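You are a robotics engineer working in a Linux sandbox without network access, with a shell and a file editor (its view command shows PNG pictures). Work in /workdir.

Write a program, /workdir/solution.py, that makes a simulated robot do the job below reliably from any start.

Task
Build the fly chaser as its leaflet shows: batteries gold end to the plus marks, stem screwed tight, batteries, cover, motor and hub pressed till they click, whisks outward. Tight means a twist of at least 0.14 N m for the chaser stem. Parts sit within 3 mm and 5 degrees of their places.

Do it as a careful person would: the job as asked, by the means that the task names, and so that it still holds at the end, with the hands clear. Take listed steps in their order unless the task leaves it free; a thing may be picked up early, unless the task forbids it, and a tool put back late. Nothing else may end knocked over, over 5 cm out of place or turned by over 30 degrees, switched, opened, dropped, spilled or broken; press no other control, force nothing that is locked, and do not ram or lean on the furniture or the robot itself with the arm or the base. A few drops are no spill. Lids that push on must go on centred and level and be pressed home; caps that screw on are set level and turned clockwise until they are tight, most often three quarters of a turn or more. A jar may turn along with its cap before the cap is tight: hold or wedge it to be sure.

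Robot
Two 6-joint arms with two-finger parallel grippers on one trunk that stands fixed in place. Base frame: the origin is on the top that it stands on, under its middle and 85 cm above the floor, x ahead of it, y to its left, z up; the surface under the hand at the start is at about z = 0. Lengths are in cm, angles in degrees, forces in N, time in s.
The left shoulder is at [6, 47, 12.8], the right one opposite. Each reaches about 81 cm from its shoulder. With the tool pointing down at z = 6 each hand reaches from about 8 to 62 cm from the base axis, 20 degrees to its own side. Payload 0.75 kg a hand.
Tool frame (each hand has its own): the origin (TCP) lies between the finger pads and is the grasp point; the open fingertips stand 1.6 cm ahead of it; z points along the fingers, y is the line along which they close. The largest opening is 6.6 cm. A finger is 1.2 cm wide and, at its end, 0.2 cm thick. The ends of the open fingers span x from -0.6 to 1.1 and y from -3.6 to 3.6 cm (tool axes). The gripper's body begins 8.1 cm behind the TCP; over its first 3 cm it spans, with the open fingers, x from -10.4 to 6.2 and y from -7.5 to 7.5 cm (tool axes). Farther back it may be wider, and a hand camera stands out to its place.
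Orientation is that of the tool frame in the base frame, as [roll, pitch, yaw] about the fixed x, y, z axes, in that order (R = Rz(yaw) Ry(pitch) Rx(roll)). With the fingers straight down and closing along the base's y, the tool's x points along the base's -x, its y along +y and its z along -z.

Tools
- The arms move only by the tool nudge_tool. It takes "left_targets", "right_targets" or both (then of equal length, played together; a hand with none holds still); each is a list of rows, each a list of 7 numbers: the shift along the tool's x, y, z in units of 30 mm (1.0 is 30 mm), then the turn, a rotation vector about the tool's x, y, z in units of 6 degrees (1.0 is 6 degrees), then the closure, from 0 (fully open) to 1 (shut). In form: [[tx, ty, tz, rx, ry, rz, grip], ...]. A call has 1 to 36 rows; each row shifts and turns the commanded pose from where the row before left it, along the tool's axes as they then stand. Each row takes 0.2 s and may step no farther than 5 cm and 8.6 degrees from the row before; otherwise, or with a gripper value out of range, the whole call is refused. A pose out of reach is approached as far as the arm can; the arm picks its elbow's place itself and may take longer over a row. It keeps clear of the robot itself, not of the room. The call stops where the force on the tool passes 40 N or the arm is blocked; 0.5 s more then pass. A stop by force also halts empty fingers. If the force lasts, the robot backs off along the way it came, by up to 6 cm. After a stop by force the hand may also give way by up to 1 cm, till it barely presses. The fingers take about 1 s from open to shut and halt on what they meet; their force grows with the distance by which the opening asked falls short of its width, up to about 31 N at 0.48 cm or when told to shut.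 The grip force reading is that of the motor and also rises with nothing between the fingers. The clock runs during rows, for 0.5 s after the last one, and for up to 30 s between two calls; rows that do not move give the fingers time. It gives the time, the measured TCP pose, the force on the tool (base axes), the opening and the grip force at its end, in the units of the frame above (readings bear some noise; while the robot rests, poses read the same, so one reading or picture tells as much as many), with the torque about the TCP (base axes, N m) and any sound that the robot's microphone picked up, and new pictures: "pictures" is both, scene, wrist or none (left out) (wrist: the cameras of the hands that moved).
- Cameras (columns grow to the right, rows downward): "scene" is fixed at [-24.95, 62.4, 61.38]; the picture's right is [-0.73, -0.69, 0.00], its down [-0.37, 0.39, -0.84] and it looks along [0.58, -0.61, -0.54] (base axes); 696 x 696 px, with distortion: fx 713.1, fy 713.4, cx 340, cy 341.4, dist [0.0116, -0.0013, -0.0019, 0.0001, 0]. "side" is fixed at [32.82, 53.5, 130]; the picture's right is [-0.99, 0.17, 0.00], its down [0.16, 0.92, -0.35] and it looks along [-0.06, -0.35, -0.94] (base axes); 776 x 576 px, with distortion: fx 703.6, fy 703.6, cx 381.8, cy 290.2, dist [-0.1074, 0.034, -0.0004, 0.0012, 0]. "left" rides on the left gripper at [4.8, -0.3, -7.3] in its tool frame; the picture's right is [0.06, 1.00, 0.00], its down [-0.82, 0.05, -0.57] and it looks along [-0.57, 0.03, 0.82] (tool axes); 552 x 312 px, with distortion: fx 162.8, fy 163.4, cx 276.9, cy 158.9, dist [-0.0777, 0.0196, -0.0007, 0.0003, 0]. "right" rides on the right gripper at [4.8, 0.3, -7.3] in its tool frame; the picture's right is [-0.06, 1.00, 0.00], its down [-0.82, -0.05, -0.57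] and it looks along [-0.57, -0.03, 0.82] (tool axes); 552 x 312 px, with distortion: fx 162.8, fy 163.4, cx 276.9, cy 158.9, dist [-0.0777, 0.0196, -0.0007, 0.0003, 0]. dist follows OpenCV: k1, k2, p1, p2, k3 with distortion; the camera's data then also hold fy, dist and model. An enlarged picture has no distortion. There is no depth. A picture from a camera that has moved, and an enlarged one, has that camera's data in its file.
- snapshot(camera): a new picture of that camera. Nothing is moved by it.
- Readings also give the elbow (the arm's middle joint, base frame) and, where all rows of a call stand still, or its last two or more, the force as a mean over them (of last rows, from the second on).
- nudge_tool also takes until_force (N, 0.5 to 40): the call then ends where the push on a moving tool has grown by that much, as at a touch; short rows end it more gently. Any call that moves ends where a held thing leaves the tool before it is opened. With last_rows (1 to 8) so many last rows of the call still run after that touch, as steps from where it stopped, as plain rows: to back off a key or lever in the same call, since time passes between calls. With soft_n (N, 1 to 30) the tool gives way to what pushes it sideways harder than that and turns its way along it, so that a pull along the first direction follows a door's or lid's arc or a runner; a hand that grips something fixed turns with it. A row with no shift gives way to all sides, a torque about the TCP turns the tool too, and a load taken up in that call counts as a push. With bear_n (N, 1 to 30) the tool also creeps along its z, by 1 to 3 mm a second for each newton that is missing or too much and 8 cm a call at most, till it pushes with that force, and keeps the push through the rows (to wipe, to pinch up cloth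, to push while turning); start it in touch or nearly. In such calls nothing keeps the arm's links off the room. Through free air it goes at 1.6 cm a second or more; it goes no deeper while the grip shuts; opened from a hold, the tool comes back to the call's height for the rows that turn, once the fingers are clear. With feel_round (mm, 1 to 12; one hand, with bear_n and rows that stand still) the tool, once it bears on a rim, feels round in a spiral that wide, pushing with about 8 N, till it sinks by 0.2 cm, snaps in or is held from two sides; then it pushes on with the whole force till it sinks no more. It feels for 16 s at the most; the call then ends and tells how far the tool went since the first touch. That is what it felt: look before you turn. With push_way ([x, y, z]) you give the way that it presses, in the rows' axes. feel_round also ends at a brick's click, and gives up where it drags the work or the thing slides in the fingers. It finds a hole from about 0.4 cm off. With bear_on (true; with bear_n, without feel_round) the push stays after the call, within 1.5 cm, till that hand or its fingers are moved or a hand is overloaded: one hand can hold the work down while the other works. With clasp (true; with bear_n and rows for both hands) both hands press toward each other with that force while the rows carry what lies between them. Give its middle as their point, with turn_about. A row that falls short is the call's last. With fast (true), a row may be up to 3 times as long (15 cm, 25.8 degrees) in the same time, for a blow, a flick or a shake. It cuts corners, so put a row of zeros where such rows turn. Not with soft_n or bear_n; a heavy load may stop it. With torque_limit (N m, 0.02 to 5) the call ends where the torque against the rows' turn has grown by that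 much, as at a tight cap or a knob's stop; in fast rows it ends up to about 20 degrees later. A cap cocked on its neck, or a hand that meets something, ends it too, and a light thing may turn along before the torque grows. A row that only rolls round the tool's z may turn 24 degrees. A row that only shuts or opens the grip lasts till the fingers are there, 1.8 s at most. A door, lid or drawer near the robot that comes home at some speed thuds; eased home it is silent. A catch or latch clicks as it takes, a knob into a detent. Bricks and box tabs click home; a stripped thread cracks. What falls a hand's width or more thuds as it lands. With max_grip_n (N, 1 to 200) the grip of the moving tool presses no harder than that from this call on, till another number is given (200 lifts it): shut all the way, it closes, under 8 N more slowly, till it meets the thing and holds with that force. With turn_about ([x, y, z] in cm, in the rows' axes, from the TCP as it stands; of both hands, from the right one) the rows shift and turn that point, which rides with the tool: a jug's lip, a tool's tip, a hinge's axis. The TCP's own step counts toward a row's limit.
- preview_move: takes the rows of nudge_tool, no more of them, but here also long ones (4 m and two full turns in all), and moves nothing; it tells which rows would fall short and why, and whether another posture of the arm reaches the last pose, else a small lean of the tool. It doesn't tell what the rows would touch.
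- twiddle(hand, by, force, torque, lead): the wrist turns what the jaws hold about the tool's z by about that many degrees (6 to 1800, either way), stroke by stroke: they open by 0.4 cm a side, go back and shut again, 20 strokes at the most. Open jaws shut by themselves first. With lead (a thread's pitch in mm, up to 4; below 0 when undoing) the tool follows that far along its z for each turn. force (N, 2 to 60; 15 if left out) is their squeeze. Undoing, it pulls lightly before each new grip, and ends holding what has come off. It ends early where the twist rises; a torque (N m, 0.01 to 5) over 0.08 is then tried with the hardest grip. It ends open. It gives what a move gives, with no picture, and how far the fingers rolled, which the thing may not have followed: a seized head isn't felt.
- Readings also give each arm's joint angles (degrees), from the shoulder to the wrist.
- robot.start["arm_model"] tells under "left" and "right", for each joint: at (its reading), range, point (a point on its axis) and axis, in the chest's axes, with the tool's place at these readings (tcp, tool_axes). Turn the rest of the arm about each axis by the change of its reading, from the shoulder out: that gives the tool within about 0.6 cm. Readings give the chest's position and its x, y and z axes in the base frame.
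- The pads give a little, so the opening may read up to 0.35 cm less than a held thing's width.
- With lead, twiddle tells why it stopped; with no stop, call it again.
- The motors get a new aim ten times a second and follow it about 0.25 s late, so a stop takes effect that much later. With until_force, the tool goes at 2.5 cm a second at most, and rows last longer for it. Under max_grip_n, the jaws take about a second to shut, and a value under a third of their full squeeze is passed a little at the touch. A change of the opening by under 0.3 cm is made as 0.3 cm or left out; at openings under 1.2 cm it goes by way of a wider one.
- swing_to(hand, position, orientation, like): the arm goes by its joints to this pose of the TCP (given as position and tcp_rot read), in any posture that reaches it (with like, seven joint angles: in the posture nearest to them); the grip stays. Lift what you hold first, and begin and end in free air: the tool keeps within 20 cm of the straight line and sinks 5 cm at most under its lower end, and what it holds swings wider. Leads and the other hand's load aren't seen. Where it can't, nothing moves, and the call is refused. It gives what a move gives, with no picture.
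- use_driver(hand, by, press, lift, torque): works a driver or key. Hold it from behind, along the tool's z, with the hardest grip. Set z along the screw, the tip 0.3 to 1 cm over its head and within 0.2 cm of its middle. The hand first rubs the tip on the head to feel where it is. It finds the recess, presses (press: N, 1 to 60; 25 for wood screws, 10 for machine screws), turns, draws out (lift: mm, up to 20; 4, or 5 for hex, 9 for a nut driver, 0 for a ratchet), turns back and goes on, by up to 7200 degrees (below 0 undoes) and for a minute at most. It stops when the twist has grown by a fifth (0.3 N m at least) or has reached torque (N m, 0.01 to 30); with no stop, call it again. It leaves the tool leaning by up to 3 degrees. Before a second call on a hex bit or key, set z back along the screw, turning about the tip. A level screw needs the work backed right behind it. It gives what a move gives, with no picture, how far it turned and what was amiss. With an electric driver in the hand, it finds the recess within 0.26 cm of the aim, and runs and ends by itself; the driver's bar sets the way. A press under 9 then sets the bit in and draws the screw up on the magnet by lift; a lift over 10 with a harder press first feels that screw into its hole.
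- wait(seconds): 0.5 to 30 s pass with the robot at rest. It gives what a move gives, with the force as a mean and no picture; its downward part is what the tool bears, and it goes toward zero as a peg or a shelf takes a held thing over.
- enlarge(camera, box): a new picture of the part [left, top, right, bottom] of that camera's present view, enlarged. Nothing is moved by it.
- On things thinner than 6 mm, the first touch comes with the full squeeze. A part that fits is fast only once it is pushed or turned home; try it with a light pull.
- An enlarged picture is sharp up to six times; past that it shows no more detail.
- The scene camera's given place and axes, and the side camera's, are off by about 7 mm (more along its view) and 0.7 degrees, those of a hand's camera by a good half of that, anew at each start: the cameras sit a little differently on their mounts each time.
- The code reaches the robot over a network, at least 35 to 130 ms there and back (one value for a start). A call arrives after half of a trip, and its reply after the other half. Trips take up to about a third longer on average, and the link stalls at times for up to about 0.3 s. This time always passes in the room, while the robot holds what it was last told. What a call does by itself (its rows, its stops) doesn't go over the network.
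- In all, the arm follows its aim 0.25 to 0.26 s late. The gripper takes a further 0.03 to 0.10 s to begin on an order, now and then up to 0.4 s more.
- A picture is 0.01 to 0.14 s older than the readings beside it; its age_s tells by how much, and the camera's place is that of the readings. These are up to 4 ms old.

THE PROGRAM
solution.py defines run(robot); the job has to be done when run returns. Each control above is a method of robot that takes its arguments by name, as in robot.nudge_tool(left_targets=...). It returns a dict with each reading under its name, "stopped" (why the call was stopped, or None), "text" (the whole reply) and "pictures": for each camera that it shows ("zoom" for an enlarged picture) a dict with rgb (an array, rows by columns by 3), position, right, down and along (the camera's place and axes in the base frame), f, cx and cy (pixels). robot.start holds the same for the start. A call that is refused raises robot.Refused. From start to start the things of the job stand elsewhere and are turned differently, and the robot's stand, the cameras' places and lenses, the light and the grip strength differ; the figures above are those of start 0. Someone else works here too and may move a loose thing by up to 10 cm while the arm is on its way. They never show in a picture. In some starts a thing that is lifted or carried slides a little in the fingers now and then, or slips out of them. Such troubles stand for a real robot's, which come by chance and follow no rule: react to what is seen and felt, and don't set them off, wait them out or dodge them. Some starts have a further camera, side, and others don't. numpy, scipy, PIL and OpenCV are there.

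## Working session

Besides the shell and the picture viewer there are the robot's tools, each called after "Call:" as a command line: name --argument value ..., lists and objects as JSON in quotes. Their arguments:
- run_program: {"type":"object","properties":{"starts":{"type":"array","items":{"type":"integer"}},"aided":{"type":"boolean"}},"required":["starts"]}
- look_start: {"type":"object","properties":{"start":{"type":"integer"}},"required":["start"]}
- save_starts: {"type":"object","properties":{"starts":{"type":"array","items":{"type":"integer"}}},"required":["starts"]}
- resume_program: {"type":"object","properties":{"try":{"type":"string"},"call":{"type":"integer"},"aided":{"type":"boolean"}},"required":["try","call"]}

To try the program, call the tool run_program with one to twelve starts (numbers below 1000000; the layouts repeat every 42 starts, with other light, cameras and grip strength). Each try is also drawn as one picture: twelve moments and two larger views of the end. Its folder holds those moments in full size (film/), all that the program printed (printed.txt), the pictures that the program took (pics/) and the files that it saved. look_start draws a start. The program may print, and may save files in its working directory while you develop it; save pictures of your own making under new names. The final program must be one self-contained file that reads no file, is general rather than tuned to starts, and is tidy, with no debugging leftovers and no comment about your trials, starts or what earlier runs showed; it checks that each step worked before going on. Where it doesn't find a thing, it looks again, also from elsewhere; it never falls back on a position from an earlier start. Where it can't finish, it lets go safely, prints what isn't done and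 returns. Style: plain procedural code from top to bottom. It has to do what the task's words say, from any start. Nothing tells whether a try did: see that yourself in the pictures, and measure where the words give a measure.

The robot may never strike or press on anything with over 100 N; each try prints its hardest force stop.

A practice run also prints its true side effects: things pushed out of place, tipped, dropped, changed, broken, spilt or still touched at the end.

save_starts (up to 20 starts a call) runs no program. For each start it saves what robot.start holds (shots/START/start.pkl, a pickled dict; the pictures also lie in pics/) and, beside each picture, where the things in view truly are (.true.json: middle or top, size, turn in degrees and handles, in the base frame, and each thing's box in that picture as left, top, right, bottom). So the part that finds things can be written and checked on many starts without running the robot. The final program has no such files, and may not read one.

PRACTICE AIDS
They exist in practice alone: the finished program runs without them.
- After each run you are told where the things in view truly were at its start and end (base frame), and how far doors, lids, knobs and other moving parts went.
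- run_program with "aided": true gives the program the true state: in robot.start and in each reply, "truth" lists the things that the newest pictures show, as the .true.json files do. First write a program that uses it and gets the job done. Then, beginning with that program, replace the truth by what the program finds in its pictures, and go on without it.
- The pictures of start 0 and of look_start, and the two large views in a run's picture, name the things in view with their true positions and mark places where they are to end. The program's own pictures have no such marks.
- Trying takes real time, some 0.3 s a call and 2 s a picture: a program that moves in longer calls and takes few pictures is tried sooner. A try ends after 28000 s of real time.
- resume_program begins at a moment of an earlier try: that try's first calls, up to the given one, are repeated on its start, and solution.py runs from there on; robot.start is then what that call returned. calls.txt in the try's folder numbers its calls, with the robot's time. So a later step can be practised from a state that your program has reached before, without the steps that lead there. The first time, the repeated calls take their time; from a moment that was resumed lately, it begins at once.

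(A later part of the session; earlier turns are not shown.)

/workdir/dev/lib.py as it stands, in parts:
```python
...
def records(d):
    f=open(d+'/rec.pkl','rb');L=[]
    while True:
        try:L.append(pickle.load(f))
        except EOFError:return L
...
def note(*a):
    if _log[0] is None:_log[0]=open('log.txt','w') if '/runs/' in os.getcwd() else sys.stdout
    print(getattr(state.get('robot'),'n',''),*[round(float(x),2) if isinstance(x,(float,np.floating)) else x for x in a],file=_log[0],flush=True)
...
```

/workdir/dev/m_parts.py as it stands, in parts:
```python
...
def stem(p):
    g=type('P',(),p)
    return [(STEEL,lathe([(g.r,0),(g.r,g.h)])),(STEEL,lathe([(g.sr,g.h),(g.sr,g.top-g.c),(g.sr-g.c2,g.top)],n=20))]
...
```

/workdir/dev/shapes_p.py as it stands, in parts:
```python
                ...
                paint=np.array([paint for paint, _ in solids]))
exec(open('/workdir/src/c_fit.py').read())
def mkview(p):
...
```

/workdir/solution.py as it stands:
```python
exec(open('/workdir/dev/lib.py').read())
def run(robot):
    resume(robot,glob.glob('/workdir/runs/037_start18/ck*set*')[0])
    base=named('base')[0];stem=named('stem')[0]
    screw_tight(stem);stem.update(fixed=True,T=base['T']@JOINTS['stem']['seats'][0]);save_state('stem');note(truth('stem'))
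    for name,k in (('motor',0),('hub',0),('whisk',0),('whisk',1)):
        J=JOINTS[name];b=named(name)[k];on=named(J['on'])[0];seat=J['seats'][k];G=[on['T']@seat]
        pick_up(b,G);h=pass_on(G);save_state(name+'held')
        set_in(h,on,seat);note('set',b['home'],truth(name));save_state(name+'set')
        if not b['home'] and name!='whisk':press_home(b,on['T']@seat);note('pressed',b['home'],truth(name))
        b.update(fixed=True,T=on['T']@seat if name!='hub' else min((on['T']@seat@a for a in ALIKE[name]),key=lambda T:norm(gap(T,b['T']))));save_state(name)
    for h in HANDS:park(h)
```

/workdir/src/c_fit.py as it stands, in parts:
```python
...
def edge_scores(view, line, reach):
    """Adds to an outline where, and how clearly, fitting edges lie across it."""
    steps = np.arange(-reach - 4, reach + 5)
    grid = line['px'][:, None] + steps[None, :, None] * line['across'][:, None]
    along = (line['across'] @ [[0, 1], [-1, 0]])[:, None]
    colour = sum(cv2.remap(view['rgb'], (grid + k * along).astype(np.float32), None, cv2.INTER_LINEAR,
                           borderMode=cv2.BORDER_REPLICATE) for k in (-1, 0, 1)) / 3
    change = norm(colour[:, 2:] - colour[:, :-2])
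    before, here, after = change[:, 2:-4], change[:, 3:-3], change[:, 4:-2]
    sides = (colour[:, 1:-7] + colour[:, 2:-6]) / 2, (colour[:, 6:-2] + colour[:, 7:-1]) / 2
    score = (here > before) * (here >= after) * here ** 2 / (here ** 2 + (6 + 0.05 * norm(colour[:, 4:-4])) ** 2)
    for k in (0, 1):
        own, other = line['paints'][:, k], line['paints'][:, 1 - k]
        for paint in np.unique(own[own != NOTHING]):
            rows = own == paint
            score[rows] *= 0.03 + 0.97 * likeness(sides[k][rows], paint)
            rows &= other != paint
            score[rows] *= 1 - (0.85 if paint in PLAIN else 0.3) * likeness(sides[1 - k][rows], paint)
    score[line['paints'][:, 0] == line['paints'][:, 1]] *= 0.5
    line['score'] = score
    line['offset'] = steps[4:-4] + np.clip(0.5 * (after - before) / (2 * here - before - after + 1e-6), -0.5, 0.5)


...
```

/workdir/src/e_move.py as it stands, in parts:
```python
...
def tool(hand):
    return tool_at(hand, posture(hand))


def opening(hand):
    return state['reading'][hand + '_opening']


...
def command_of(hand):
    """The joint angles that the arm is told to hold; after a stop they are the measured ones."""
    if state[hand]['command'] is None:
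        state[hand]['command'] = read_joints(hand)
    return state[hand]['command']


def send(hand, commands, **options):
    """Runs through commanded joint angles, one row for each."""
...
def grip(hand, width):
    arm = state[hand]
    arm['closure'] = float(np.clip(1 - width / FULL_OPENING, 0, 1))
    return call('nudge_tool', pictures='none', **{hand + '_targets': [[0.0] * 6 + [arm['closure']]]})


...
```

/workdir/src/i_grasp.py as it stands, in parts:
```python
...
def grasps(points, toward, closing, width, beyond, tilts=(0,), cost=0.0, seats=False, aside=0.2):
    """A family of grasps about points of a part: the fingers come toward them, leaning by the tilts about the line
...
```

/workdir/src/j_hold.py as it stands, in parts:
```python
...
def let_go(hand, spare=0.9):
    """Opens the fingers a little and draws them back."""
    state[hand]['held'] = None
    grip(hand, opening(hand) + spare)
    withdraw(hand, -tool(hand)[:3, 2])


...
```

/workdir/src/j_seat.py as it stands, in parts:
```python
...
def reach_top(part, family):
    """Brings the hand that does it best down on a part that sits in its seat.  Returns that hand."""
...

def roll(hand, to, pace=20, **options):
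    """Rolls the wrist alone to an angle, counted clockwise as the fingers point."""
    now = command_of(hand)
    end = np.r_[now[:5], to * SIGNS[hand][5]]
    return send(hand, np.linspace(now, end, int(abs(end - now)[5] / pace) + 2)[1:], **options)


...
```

```bash
cd /workdir; cut -c1-220 runs/041_start18/log.txt; cat runs/041_start18/printed.txt
```

```text
488 hover 0.51 [ 0.21 -0.04  0.07 -0.74  0.11  0.43]
493 creep 181:10,-10 116:-13,28 25:-7,15 [-0.02  0.06  0.25]
493 at [ 0.02 -0.07 -0.25  0.25  0.14  0.39]
498 twist 0.1 0.13 [26.7   6.73 14.42]
504 twist 0.08 0.14 [26.61  6.77 14.24]
510 twist 0.09 0.14 [26.62  6.77 14.14]
516 twist 0.1 0.07 [26.64  6.78 14.12]
522 twist 0.08 0.07 [26.67  6.77 14.1 ]
528 twist 0.11 0.05 [27.43  7.03 14.1 ]
533 nudge_tool {'stopped': 'stopped in row 5 (left hand): the held thing left the tool; the commanded pose is now the '}
534 twist 0.09 0.08 [25.58  6.3  14.06]
535 twist 0.14 0.08 [25.61  6.25 14.06]
536 twist 0.1 0.08 [25.57  6.28 14.06]
537 twist 0.1 0.08 [25.56  6.28 14.05]
538 twist 0.14 0.08 [25.55  6.26 14.05]
539 twist 0.05 0.08 [25.54  6.19 14.07]
540 twist 0.11 0.08 [25.47  6.29 14.07]
541 twist 0.11 0.08 [25.45  6.26 14.07]
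542 twist 0.16 0.08 [25.43  6.26 14.07]
543 twist 0.17 0.08 [25.42  6.31 14.07]
549 [([28.5, 8.4, 10.1], 156.0, 0)]
557 motor    m0.77 d[-1.12  0.17  0.41] yaw -90 tilt 90/90
557 plan left 8.66 [0.22 0.68 2.25] [-0.3  -0.93 -0.21] 1.8
565 hover 0.74 [-0.    0.11 -0.15  1.58 -0.44  0.4 ]
574 creep 173:9,4 96:-38,47 56:-32,38 15:-24,26 -36:2,-14 -40:11,-22 -39:24,-21 -18:20,-14 [0.03 0.06 0.15]
574 at [-0.03 -0.05 -0.15 -0.6  -0.17  0.44]
575 shut 3.2 33.2
578 held 0.66 [-0.09 -0.02 -0.02  0.18 -0.3  -1.15]
584 held 0.71 [ 0.02 -0.03 -0.   -1.04  0.39  0.64]
592 cmp 0.76 0.11 held [-0.01 -0.01 -0.02  0.39 -0.39  0.09] on [-0.18 -0.14 -0.51 -0.13  3.19 -0.12]
Traceback (most recent call last):
  File "solution.py", line 9, in run
    set_in(h,on,seat);note('set',b['home'],truth(name));save_state(name+'set')
    ~~~~~~^^^^^^^^^^^
  File "/workdir/src/j_seat.py", line 99, in set_in
    compare(hand, target, points, watched, 24, (0.4, 1.5))
    ~~~~~~~^^^^^^^^^^^^^^^^^^^^^^^^^^^^^^^^^^^^^^^^^^^^^^^
  File "/workdir/src/j_seat.py", line 58, in compare
    raise Trouble(f"the {part['name']} and the {target['name']} do not show as they should")
<run_path>.Trouble: the motor and the stem do not show as they should
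```

```bash
cd /workdir; python - <<'E'
s=open('src/j_seat.py').read()
s=s[:s.index('def roll(')]+'''def roll(hand, by, pace=20, **options):
    """Rolls the wrist alone, clockwise as the fingers point.  Returns the twist that it then bears, in N m."""
    commands = command_of(hand) + np.linspace(0, by * SIGNS[hand] * np.eye(6)[5], int(abs(by) / pace) + 2)[1:]
    return -np.array(send(hand, commands, **options)[hand + '_ft_torque']) @ tool(hand)[:3, 2]


def screw_tight(stem):
    """Turns the stem stroke by stroke till it stops, then twists on till the wrist's torque shows that it is tight."""
    hand, idle = reach_top(stem, grasps([(0, 0, 10.2)], -Z, Y, 2.18, 1.2, seats=True, aside=0)), []
    for _ in range(16):
        roll(hand, -110 - command_of(hand)[5] * SIGNS[hand][5])
        idle += [roll(hand, 2), roll(hand, 2)]
        grip(hand, 0)
        if abs(opening(hand) - 2.1) > 0.3:
            break
        roll(hand, 210, 6, torque_limit=0.1)
        for _ in range(12 if state['reading']['stopped'] else 1):
            twist = roll(hand, 1.5) - np.median(idle)
            note('twist', twist, np.median(idle), tool(hand)[:3, 3], F(hand), command_of(hand)[5])  # debug
            stem['home'] = twist > 0.2
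            if stem['home']:
                break
        grip(hand, 3.6)
        if stem['home']:
            break
    let_go(hand)
'''
open('src/j_seat.py','w').write(s)
E
```

```text
(no output)
```

Call:
resume_program --try "037_start18" --call 480 --aided true

```text
start 18: the program crashed; ended at 788 s after 251 calls; force stops 0; side effects: none; picture: runs/042_start18/film.png
truly, at the start (base frame, cm): fly chaser base middle [29.7, 2.5, 2.9], turned 115.0 degrees; pink fly whisk middle [32.2, 22.4, 2.4], turned -90.0 degrees; pink fly whisk middle [43.5, 20.4, 0.9], turned -70.0 degrees; chaser battery middle [23.1, 35.1, 0.7], turned -14.0 degrees; chaser battery middle [24.8, 21.6, 1.7], turned -89.0 degrees; battery cover middle [23.1, -15.7, 2.8], turned -27.0 degrees; chaser stem middle [37.7, -14.0, 7.5], turned 90.0 degrees; motor head middle [40.3, 5.4, 2.4], turned -134.0 degrees; red rotor hub middle [23.0, -24.9, 1.6], turned 140.0 degrees; market dial scale pan middle [62.9, 24.2, 20.3], slid to -0.0 (shut 0.0, open 1.6); cookie can lid middle [26.8, 39.2, 0.2], turned 93.0 degrees; market dial scale middle [62.6, 24.3, 8.5], turned -101.0 degrees; small parts board middle [32.2, 1.0, 1.6], turned -90.0 degrees; label printer roll cover middle [58.3, 42.0, 10.4], turned to -0.0 degrees (shut 0.0, open 100.0); label printer middle [53.2, 42.0, 5.1], turned -90.0 degrees; empty cookie can middle [27.0, 49.0, 5.0], turned 90.0 degrees
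truly, at the end (base frame, cm): fly chaser base middle [29.7, 2.5, 2.9], turned 115.0 degrees; pink fly whisk middle [32.2, 22.4, 2.4], turned -90.0 degrees; pink fly whisk middle [43.6, 20.4, 0.9], turned -69.0 degrees; battery cover middle [30.9, -0.2, 5.0], turned 115.0 degrees; chaser stem middle [27.7, 6.7, 10.1], turned 164.0 degrees; motor head middle [27.7, 6.7, 18.3], turned 30.0 degrees; red rotor hub middle [27.5, 6.8, 20.7], turned 114.0 degrees; small parts board middle [32.2, 1.0, 1.6], turned -90.0 degrees; order card middle [28.0, -37.0, 0.0], turned -90.0 degrees; wafer rolls bag middle [32.0, -53.9, 1.3]; impulse bag sealer press arm middle [55.0, -46.4, 13.2], turned to -24.0 degrees (shut -24.0, open 0.0); fly chaser leaflet middle [56.8, -9.6, 13.3], turned -92.0 degrees; market dial scale pan middle [62.9, 24.2, 20.3], slid to -0.0 (shut 0.0, open 1.6); cookie can lid middle [26.8, 39.3, 0.2], turned 92.0 degrees; impulse bag sealer middle [50.0, -50.0, 4.3], turned -90.0 degrees; market dial scale middle [62.6, 24.3, 8.5], turned -101.0 degrees
truly, parts that move: market dial scale pan slides from 0 (shut) to 16 (open) mm: -0 at the start, -0 to -0 on the way, -0 at the end; label printer roll cover turns from 0 (shut) to 100 (open) degrees: -0 at the start, -0 to -0 on the way, -0 at the end; label printer print button slides from 0 (shut) to 2 (open) mm: -0 at the start, -0 to -0 on the way, -0 at the end; impulse bag sealer press arm turns from -24 (shut) to 0 (open) degrees: -24 at the start, -24 to -24 on the way, -24 at the end; impulse bag sealer film dial turns from 0 (shut) to 90 (open) degrees: 0 at the start, 0 to 0 on the way, 0 at the end
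Traceback (most recent call last):
  File "solution.py", line 10, in run
    if not b['home'] and name!='whisk':press_home(b,on['T']@seat);note('pressed',b['home'],truth(name))
                                       ~~~~~~~~~~^^^^^^^^^^^^^^^^
  File "/workdir/src/j_seat.py", line 133, in press_home
    hand = reach_top(part, grasps([(0, 0, joint['top'] + 0.6)], -Z, Y, joint['span'], 0.5, ALL_TILTS[:7], aside=0.4))
  File "/workdir/src/j_seat.py", line 126, in reach_top
    part['T'] = reach_for(part, dict(plan, open=plan['open'] if family['seats'] else family['width']))
                ~~~~~~~~~^^^^^^^^^^^^^^^^^^^^^^^^^^^^^^^^^^^^^^^^^^^^^^^^^^^^^^^^^^^^^^^^^^^^^^^^^^^^^
  File "/workdir/src/j_hold.py", line 100, in reach_for
    raise Trouble(f"the {body['name']} is not where it was seen")
<run_path>.Trouble: the hub is not where it was seen
```

```bash
cd /workdir; cut -c1-220 runs/042_start18/log.txt
```

```text
488 hover 0.5 [ 0.19 -0.02  0.06 -0.75  0.14 -0.07]
493 creep 171:15,-8 82:2,-1 51:-2,7 [-0.04  0.05  0.03]
493 at [ 0.04 -0.05 -0.03 -0.22  0.1   0.23]
499 twist 0.01 0.1 [26.58  6.77 14.37] [-4.2, 4.1, 0.2] -105.5
506 twist 0.04 0.1 [26.58  6.79 14.27] [-0.8, 1.5, 0.1] -105.5
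513 twist 0.04 0.1 [26.56  6.8  14.19] [-2.0, 2.6, -0.7] -105.5
520 twist 0.04 0.1 [26.6   6.82 14.07] [-5.6, 8.1, -0.3] -105.5
527 twist 0.0 0.1 [26.62  6.82 14.05] [2.1, -5.3, 1.9] -105.5
534 twist 0.02 0.1 [26.58  6.8  13.97] [2.0, -3.7, 2.0] -105.5
540 nudge_tool {'stopped': 'stopped in row 34 (left hand): the torque grew by the amount asked; the commanded pose is '}
541 twist 0.05 0.1 [26.62  6.81 13.94] [1.2, -4.4, 2.5] -88.3
542 twist 0.28 0.1 [26.62  6.82 13.94] [-1.9, 1.6, 1.1] -89.8
545 [([27.8, 6.7, 10.1], 164.0, 0)]
553 motor    m0.80 d[-1.06  0.17  0.31] yaw -90 tilt 90/90
553 plan left 8.17 [0.22 0.68 2.25] [-0.3  -0.93 -0.21] 1.8
560 hover 0.68 [-0.03  0.12 -0.09  1.48  0.23  0.46]
569 creep 185:2,-2 166:-8,7 93:-29,40 37:-21,36 -8:-9,24 -24:15,-11 -26:19,-26 -25:14,-25 [-0.01 -0.11  0.11]
569 at [ 0.    0.11 -0.11  0.17 -0.38 -0.1 ]
570 shut 3.2 32.8
573 held 0.61 [ 0.16  0.09 -0.02  0.65  0.25 -0.2 ]
577 held 0.78 [-0.   -0.02  0.   -0.39  0.16  0.37]
585 cmp 0.78 0.59 held [-0.    0.01 -0.02 -0.07 -0.31 -0.05] on [ 0.01  0.08  0.08 -0.03 -0.77 -0.45]
589 cmp 0.79 0.59 held [-0.    0.01  0.    0.37 -0.04 -0.16] on [ 0.03 -0.01 -0.02  0.03 -0.1  -0.02]
592 creep 66:-8,-5 33:0,4 16:3,1 [ 0.06 -0.01  0.08]
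594 creep 72:8,-2 9:5,3 [ 0.06  0.03 -0.07]
597 cmp 0.8 0.63 held [-0.01 -0.   -0.01  0.48 -0.25 -0.19] on [ 0.   -0.01  0.02  0.08 -0.02  0.02]
597 misfit [-0.05 -0.01  0.92] 1.75
604 creep 92:6,-1 55:3,-1 54:3,0 53:3,1 52:2,1 46:1,1 42:1,1 [ 0.01  0.03 -0.4 ]
604 push [ 0.01  0.03 -0.4  -0.89  1.9  -1.89] F[-0.  5. 16.] de
608 set False [([27.6, 6.7, 18.6], 30.0, 3)]
616 hover 0.62 [-0.06 -0.07 -0.03 -0.48 -0.15  0.41]
620 creep 185:-12,0 70:1,-13 9:-1,-7 [ 0.09 -0.    0.2 ]
620 at [-0.07 -0.01 -0.2   0.59  0.57  0.56]
620 misfit [-0.02  0.1   0.35] 2.19
626 creep 65:0,0 62:-2,6 61:-1,1 60:0,-2 58:0,-5 57:-3,-5 [-0.03 -0.05 -0.57]
626 push [-0.03 -0.05 -0.57  1.51  0.62 -0.02] F[ 2. -5. 16.] de
627 push [-0.03 -0.07 -0.56  1.76  0.74 -0.01] F[ 2. -8. 18.] de
628 push [-0.05 -0.14 -0.54  1.58  0.77 -0.03] F[-3.  7. 15.] de
629 nudge_tool {'heard': 'snap'}
629 push [-0.06 -0.09 -0.27  1.38  0.58 -0.05] F[ 2. -4. 20.] de
631 pressed True [([27.7, 6.7, 18.3], 30.0, 2)]
640 hub      m0.73 d[-1.    0.2   0.01] yaw -0 tilt 179/0
640 plan right 19.88 [ 2.3   0.   -0.18] [0. 0. 1.] 1.8
645 hover 0.87 [ 0.09 -0.13  0.2   0.7  -0.34 -0.33]
648 creep 187:3,-15 66:4,-9 [ 0.    0.02 -0.01]
648 at [-0.03 -0.06  0.01  1.5  -1.25  0.43]
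649 shut 1.39 32.6
652 held 0.81 [ 0.    0.03 -0.13  1.46  0.07 -0.41]
652 meet 3.3 [-0.2   0.    1.78] [ 0.  0. -1.]
656 held 0.9 [ 0.    0.    0.01 -0.1  -0.27 -0.02]
665 held 0.5 [-0.08 -0.25  0.24 -1.39  0.8   0.16]
672 hover 0.54 [ 0.05 -0.08 -0.3   0.33 -0.33  1.82]
675 creep 194:4,2 65:-10,-3 [ 0.02 -0.07 -0.03]
675 at [ 0.    0.07  0.08  2.42 -2.06 -0.49]
676 shut 1.68 32.5
684 held 0.54 [-0.04 -0.04 -0.08 -0.    0.66 -0.31]
689 held 0.46 [-0.01  0.02  0.02 -0.61 -0.61 -4.13]
698 cmp 0.55 0.78 held [-0.   -0.02 -0.    0.67  0.15 -0.13] on [-0.1   0.03 -0.06 -0.21 -2.97 -0.11]
702 cmp 0.46 0.75 held [ 0.01  0.03 -0.02 -1.11  0.15  0.03] on [-0.01 -0.   -0.01 -0.09  0.23 -0.1 ]
704 creep 73:-11,8 28:-11,4 [-0.02 -0.02  0.23]
708 creep 57:2,-3 58:2,-2 34:3,4 8:1,7 [0.04 0.01 0.27]
711 cmp 0.46 0.73 held [ 0.01 -0.   -0.01  0.08  0.03  0.02] on [-0.04  0.    0.03 -0.03  0.25 -0.02]
711 misfit [0.02 0.04 0.41] 1.72
713 creep 41:6,0 13:5,-6 [ 0.05 -0.08 -0.01]
713 push [ 0.05 -0.08 -0.01 -1.34  1.25 -0.09] F[  7. -12.   6.]
714 push [ 0.04 -0.05  0.01 -1.13  1.35 -0.06] F[  6. -11.   9.]
715 push [ 0.06 -0.06  0.02 -1.08  1.28 -0.08] F[ 5. -8. 11.] de
716 push [ 0.07 -0.07  0.03 -1.01  1.31 -0.06] F[ 4. -8. 12.] de
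717 push [ 0.07 -0.08  0.03 -0.83  1.39 -0.04] F[  5. -10.  17.]
718 push [ 0.08 -0.11  0.05 -0.85  1.38 -0.04] F[-0.  1. 13.] de
719 push [ 0.08 -0.09  0.06 -0.84  1.34 -0.04] F[ 2. -3. 20.] de
720 push [ 0.09 -0.11  0.08 -0.95  1.29 -0.06] F[ 0.  2. 19.] de
724 set False [([27.5, 6.8, 20.7], 114.0, 178)]
731 hover 0.37 [-0.03 -0.04  0.07 -1.25  1.45  0.43]
```

```bash
cd /workdir; cat dev/v.py dev/m.py; python dev/v.py 042 632-665
```

```text
exec(open('/workdir/dev/lib.py').read())
d=glob.glob(f'/workdir/runs/{sys.argv[1]}*')[0];L=records(d);n0=int(open(d+'/calls.txt').read().split('\n')[-2].split()[0])-sum(not isinstance(r,str) for _,_,r in L)+1
ims=[];n=n0-1
for nm,k,r in L:
    if isinstance(r,str):continue
    n+=1
    if nm=='enlarge' and any(int(a.split('-')[0])<=n<=int(a.split('-')[-1]) for a in sys.argv[2:]):
        im=cv2.imdecode(r['pictures']['zoom']['rgb'],-1)[...,::-1].copy();cv2.putText(im,str(n),(5,30),0,1,(0,255,255),2);ims.append(im)
mont(ims,min(len(ims),3),'/workdir/pics/a.jpg',480)
"""m.py RUN|dir call... : the last fit picture at each of these calls"""
import sys,glob,cv2,numpy as np
d=sys.argv[1] if sys.argv[1][0]=='/' else glob.glob(f'/workdir/runs/{sys.argv[1]}*')[0]
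F=[sorted(glob.glob(d+f'/fit{int(k):04d}_*.jpg'))[-1] for k in sys.argv[2:]]
I=[cv2.imread(f) for f in F];T=[i[:,k:k+640] for i in I for k in range(0,i.shape[1],640)]
T+=[T[0]*0]*(len(T)%2)
cv2.imwrite('/workdir/pics/a.jpg',np.vstack([np.hstack(T[k:k+2]) for k in range(0,len(T),2)]))
```

View /workdir/pics/a.jpg

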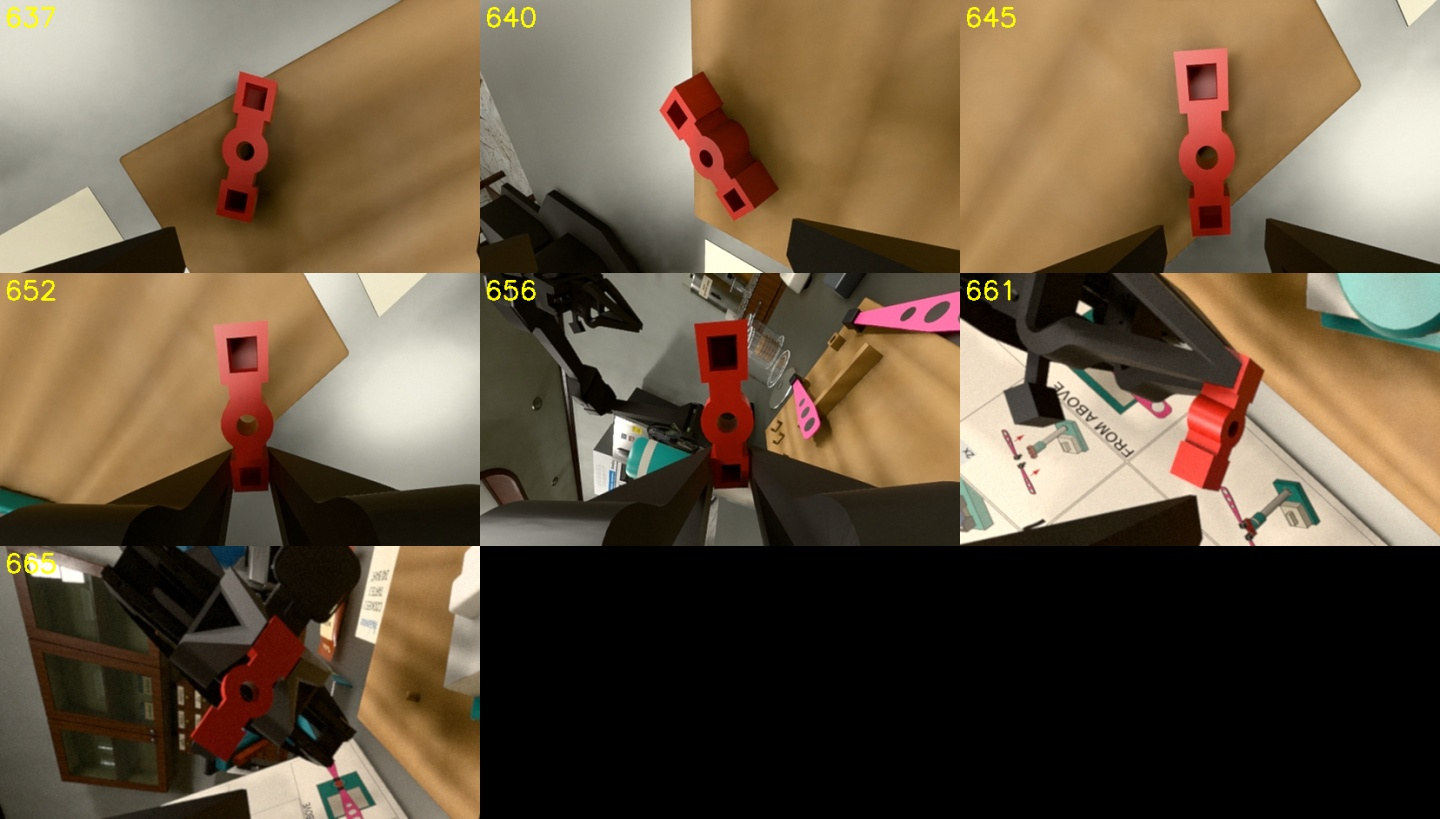

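```bash
cd /workdir; python - <<'E'
s=open('src/c_fit.py').read()
s=s.replace("rows &= other != paint\n","rows &= (other != paint) & (other != HOLE)\n")
open('src/c_fit.py','w').write(s)
E
cat dev/replay.py; time python dev/replay.py 042 2>&1 | grep -v creep | tail -12 | cut -c1-200; ls runs/042_start18 | grep ck
```

```text
"""replay.py RUN [solution]: replays a run offline in /tmp/rp_startN with the present src; every refine is drawn"""
import sys,os,glob,shutil
d=glob.glob(f'/workdir/runs/{sys.argv[1]}*')[0];w='/tmp/rp_'+d.split('_')[-1];shutil.rmtree(w,ignore_errors=True);os.makedirs(w);os.chdir(w)
exec(open(sys.argv[2] if len(sys.argv)>2 else d+'/solution.py').read())
DRAW[0]=True
try:run(Replay(d))
except Diverged as e:print('diverged',e)
except Trouble as e:print('trouble',e)
616 hover 0.62 [-0.06 -0.07 -0.03 -0.48 -0.15  0.41]
620 at [-0.07 -0.01 -0.2   0.59  0.57  0.56]
620 misfit [-0.02  0.1   0.35] 2.19
626 push [-0.03 -0.05 -0.57  1.51  0.62 -0.02] F[ 2. -5. 16.] de
627 push [-0.03 -0.07 -0.56  1.76  0.74 -0.01] F[ 2. -8. 18.] de
628 push [-0.05 -0.14 -0.54  1.58  0.77 -0.03] F[-3.  7. 15.] de
629 nudge_tool {'heard': 'snap'}
629 push [-0.06 -0.09 -0.27  1.38  0.58 -0.05] F[ 2. -4. 20.] de
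631 pressed True [([27.7, 6.7, 18.3], 30.0, 2)]
640 hub      m0.81 d[-0.98  0.2   0.03] yaw -1 tilt 0/0
640 plan right 7.2 [ 0.55 -0.    1.95] [-0.59  0.   -0.81] 1.8
diverged call 163: swing_to vs nudge_tool
ck_0545_stem.pkl
ck_0573_motorheld.pkl
ck_0608_motorset.pkl
ck_0631_motor.pkl
ck_0684_hubheld.pkl
ck_0724_hubset.pkl
real	0m12.119s
user	0m16.198s
sys	0m0.271s
```

```bash
cd /workdir; python - <<'E'
exec(open('dev/lib.py').read())
for n,(nm,k,r) in enumerate(records('runs/042_start18')):
    if nm=='enlarge':
        z=r['pictures']['zoom'];print(n+480,k['camera'],k['box'],cv2.imdecode(z['rgb'],-1).shape,round(z['f']),end=' | ')
E
python dev/m.py 042 585 597 698 711
```

```text
488 left [192, 79, 359, 173] (315, 552, 3) 519 | 550 left [244, 51, 385, 130] (315, 552, 3) 603 | 553 left [188, 31, 350, 123] (315, 552, 3) 516 | 560 left [175, 57, 389, 177] (315, 552, 3) 397 | 573 left [131, 55, 423, 220] (315, 552, 3) 286 | 577 left [130, 51, 428, 219] (315, 552, 3) 280 | 583 right [184, 4, 424, 139] (315, 552, 3) 347 | 584 left [145, 88, 427, 247] (315, 552, 3) 298 | 585 right [199, 10, 412, 130] (315, 552, 3) 391 | 588 left [127, 66, 441, 244] (315, 552, 3) 266 | 589 right [199, 10, 412, 130] (315, 552, 3) 391 | 596 left [106, 33, 471, 239] (315, 552, 3) 227 | 597 right [199, 10, 412, 130] (315, 552, 3) 391 | 616 left [205, 67, 348, 147] (315, 552, 3) 606 | 637 right [162, 46, 335, 143] (315, 552, 3) 491 | 640 right [204, 30, 404, 143] (315, 552, 3) 420 | 645 right [149, 11, 395, 150] (315, 552, 3) 339 | 652 right [100, 0, 444, 194] (315, 552, 3) 242 | 656 right [98, 0, 446, 197] (315, 552, 3) 239 | 661 left [146, 48, 308, 140] (315, 552, 3) 515 | 665 left [117, 16, 330, 136] (315, 552, 3) 391 | 672 left [182, 64, 377, 175] (315, 552, 3) 439 | 684 left [148, 60, 413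, 209] (315, 552, 3) 318 | 689 left [147, 61, 412, 211] (315, 552, 3) 318 | 696 right [203, 8, 437, 140] (315, 552, 3) 357 | 697 left [173, 67, 376, 182] (315, 552, 3) 422 | 698 right [217, 16, 420, 130] (315, 552, 3) 411 | 701 left [165, 64, 403, 199] (315, 552, 3) 356 | 702 right [217, 16, 419, 130] (315, 552, 3) 411 | 710 left [152, 69, 430, 226] (315, 552, 3) 303 | 711 right [216, 16, 418, 130] (315, 552, 3) 411 | 731 left [188, 55, 368, 157] (315, 552, 3) 475 | 
```

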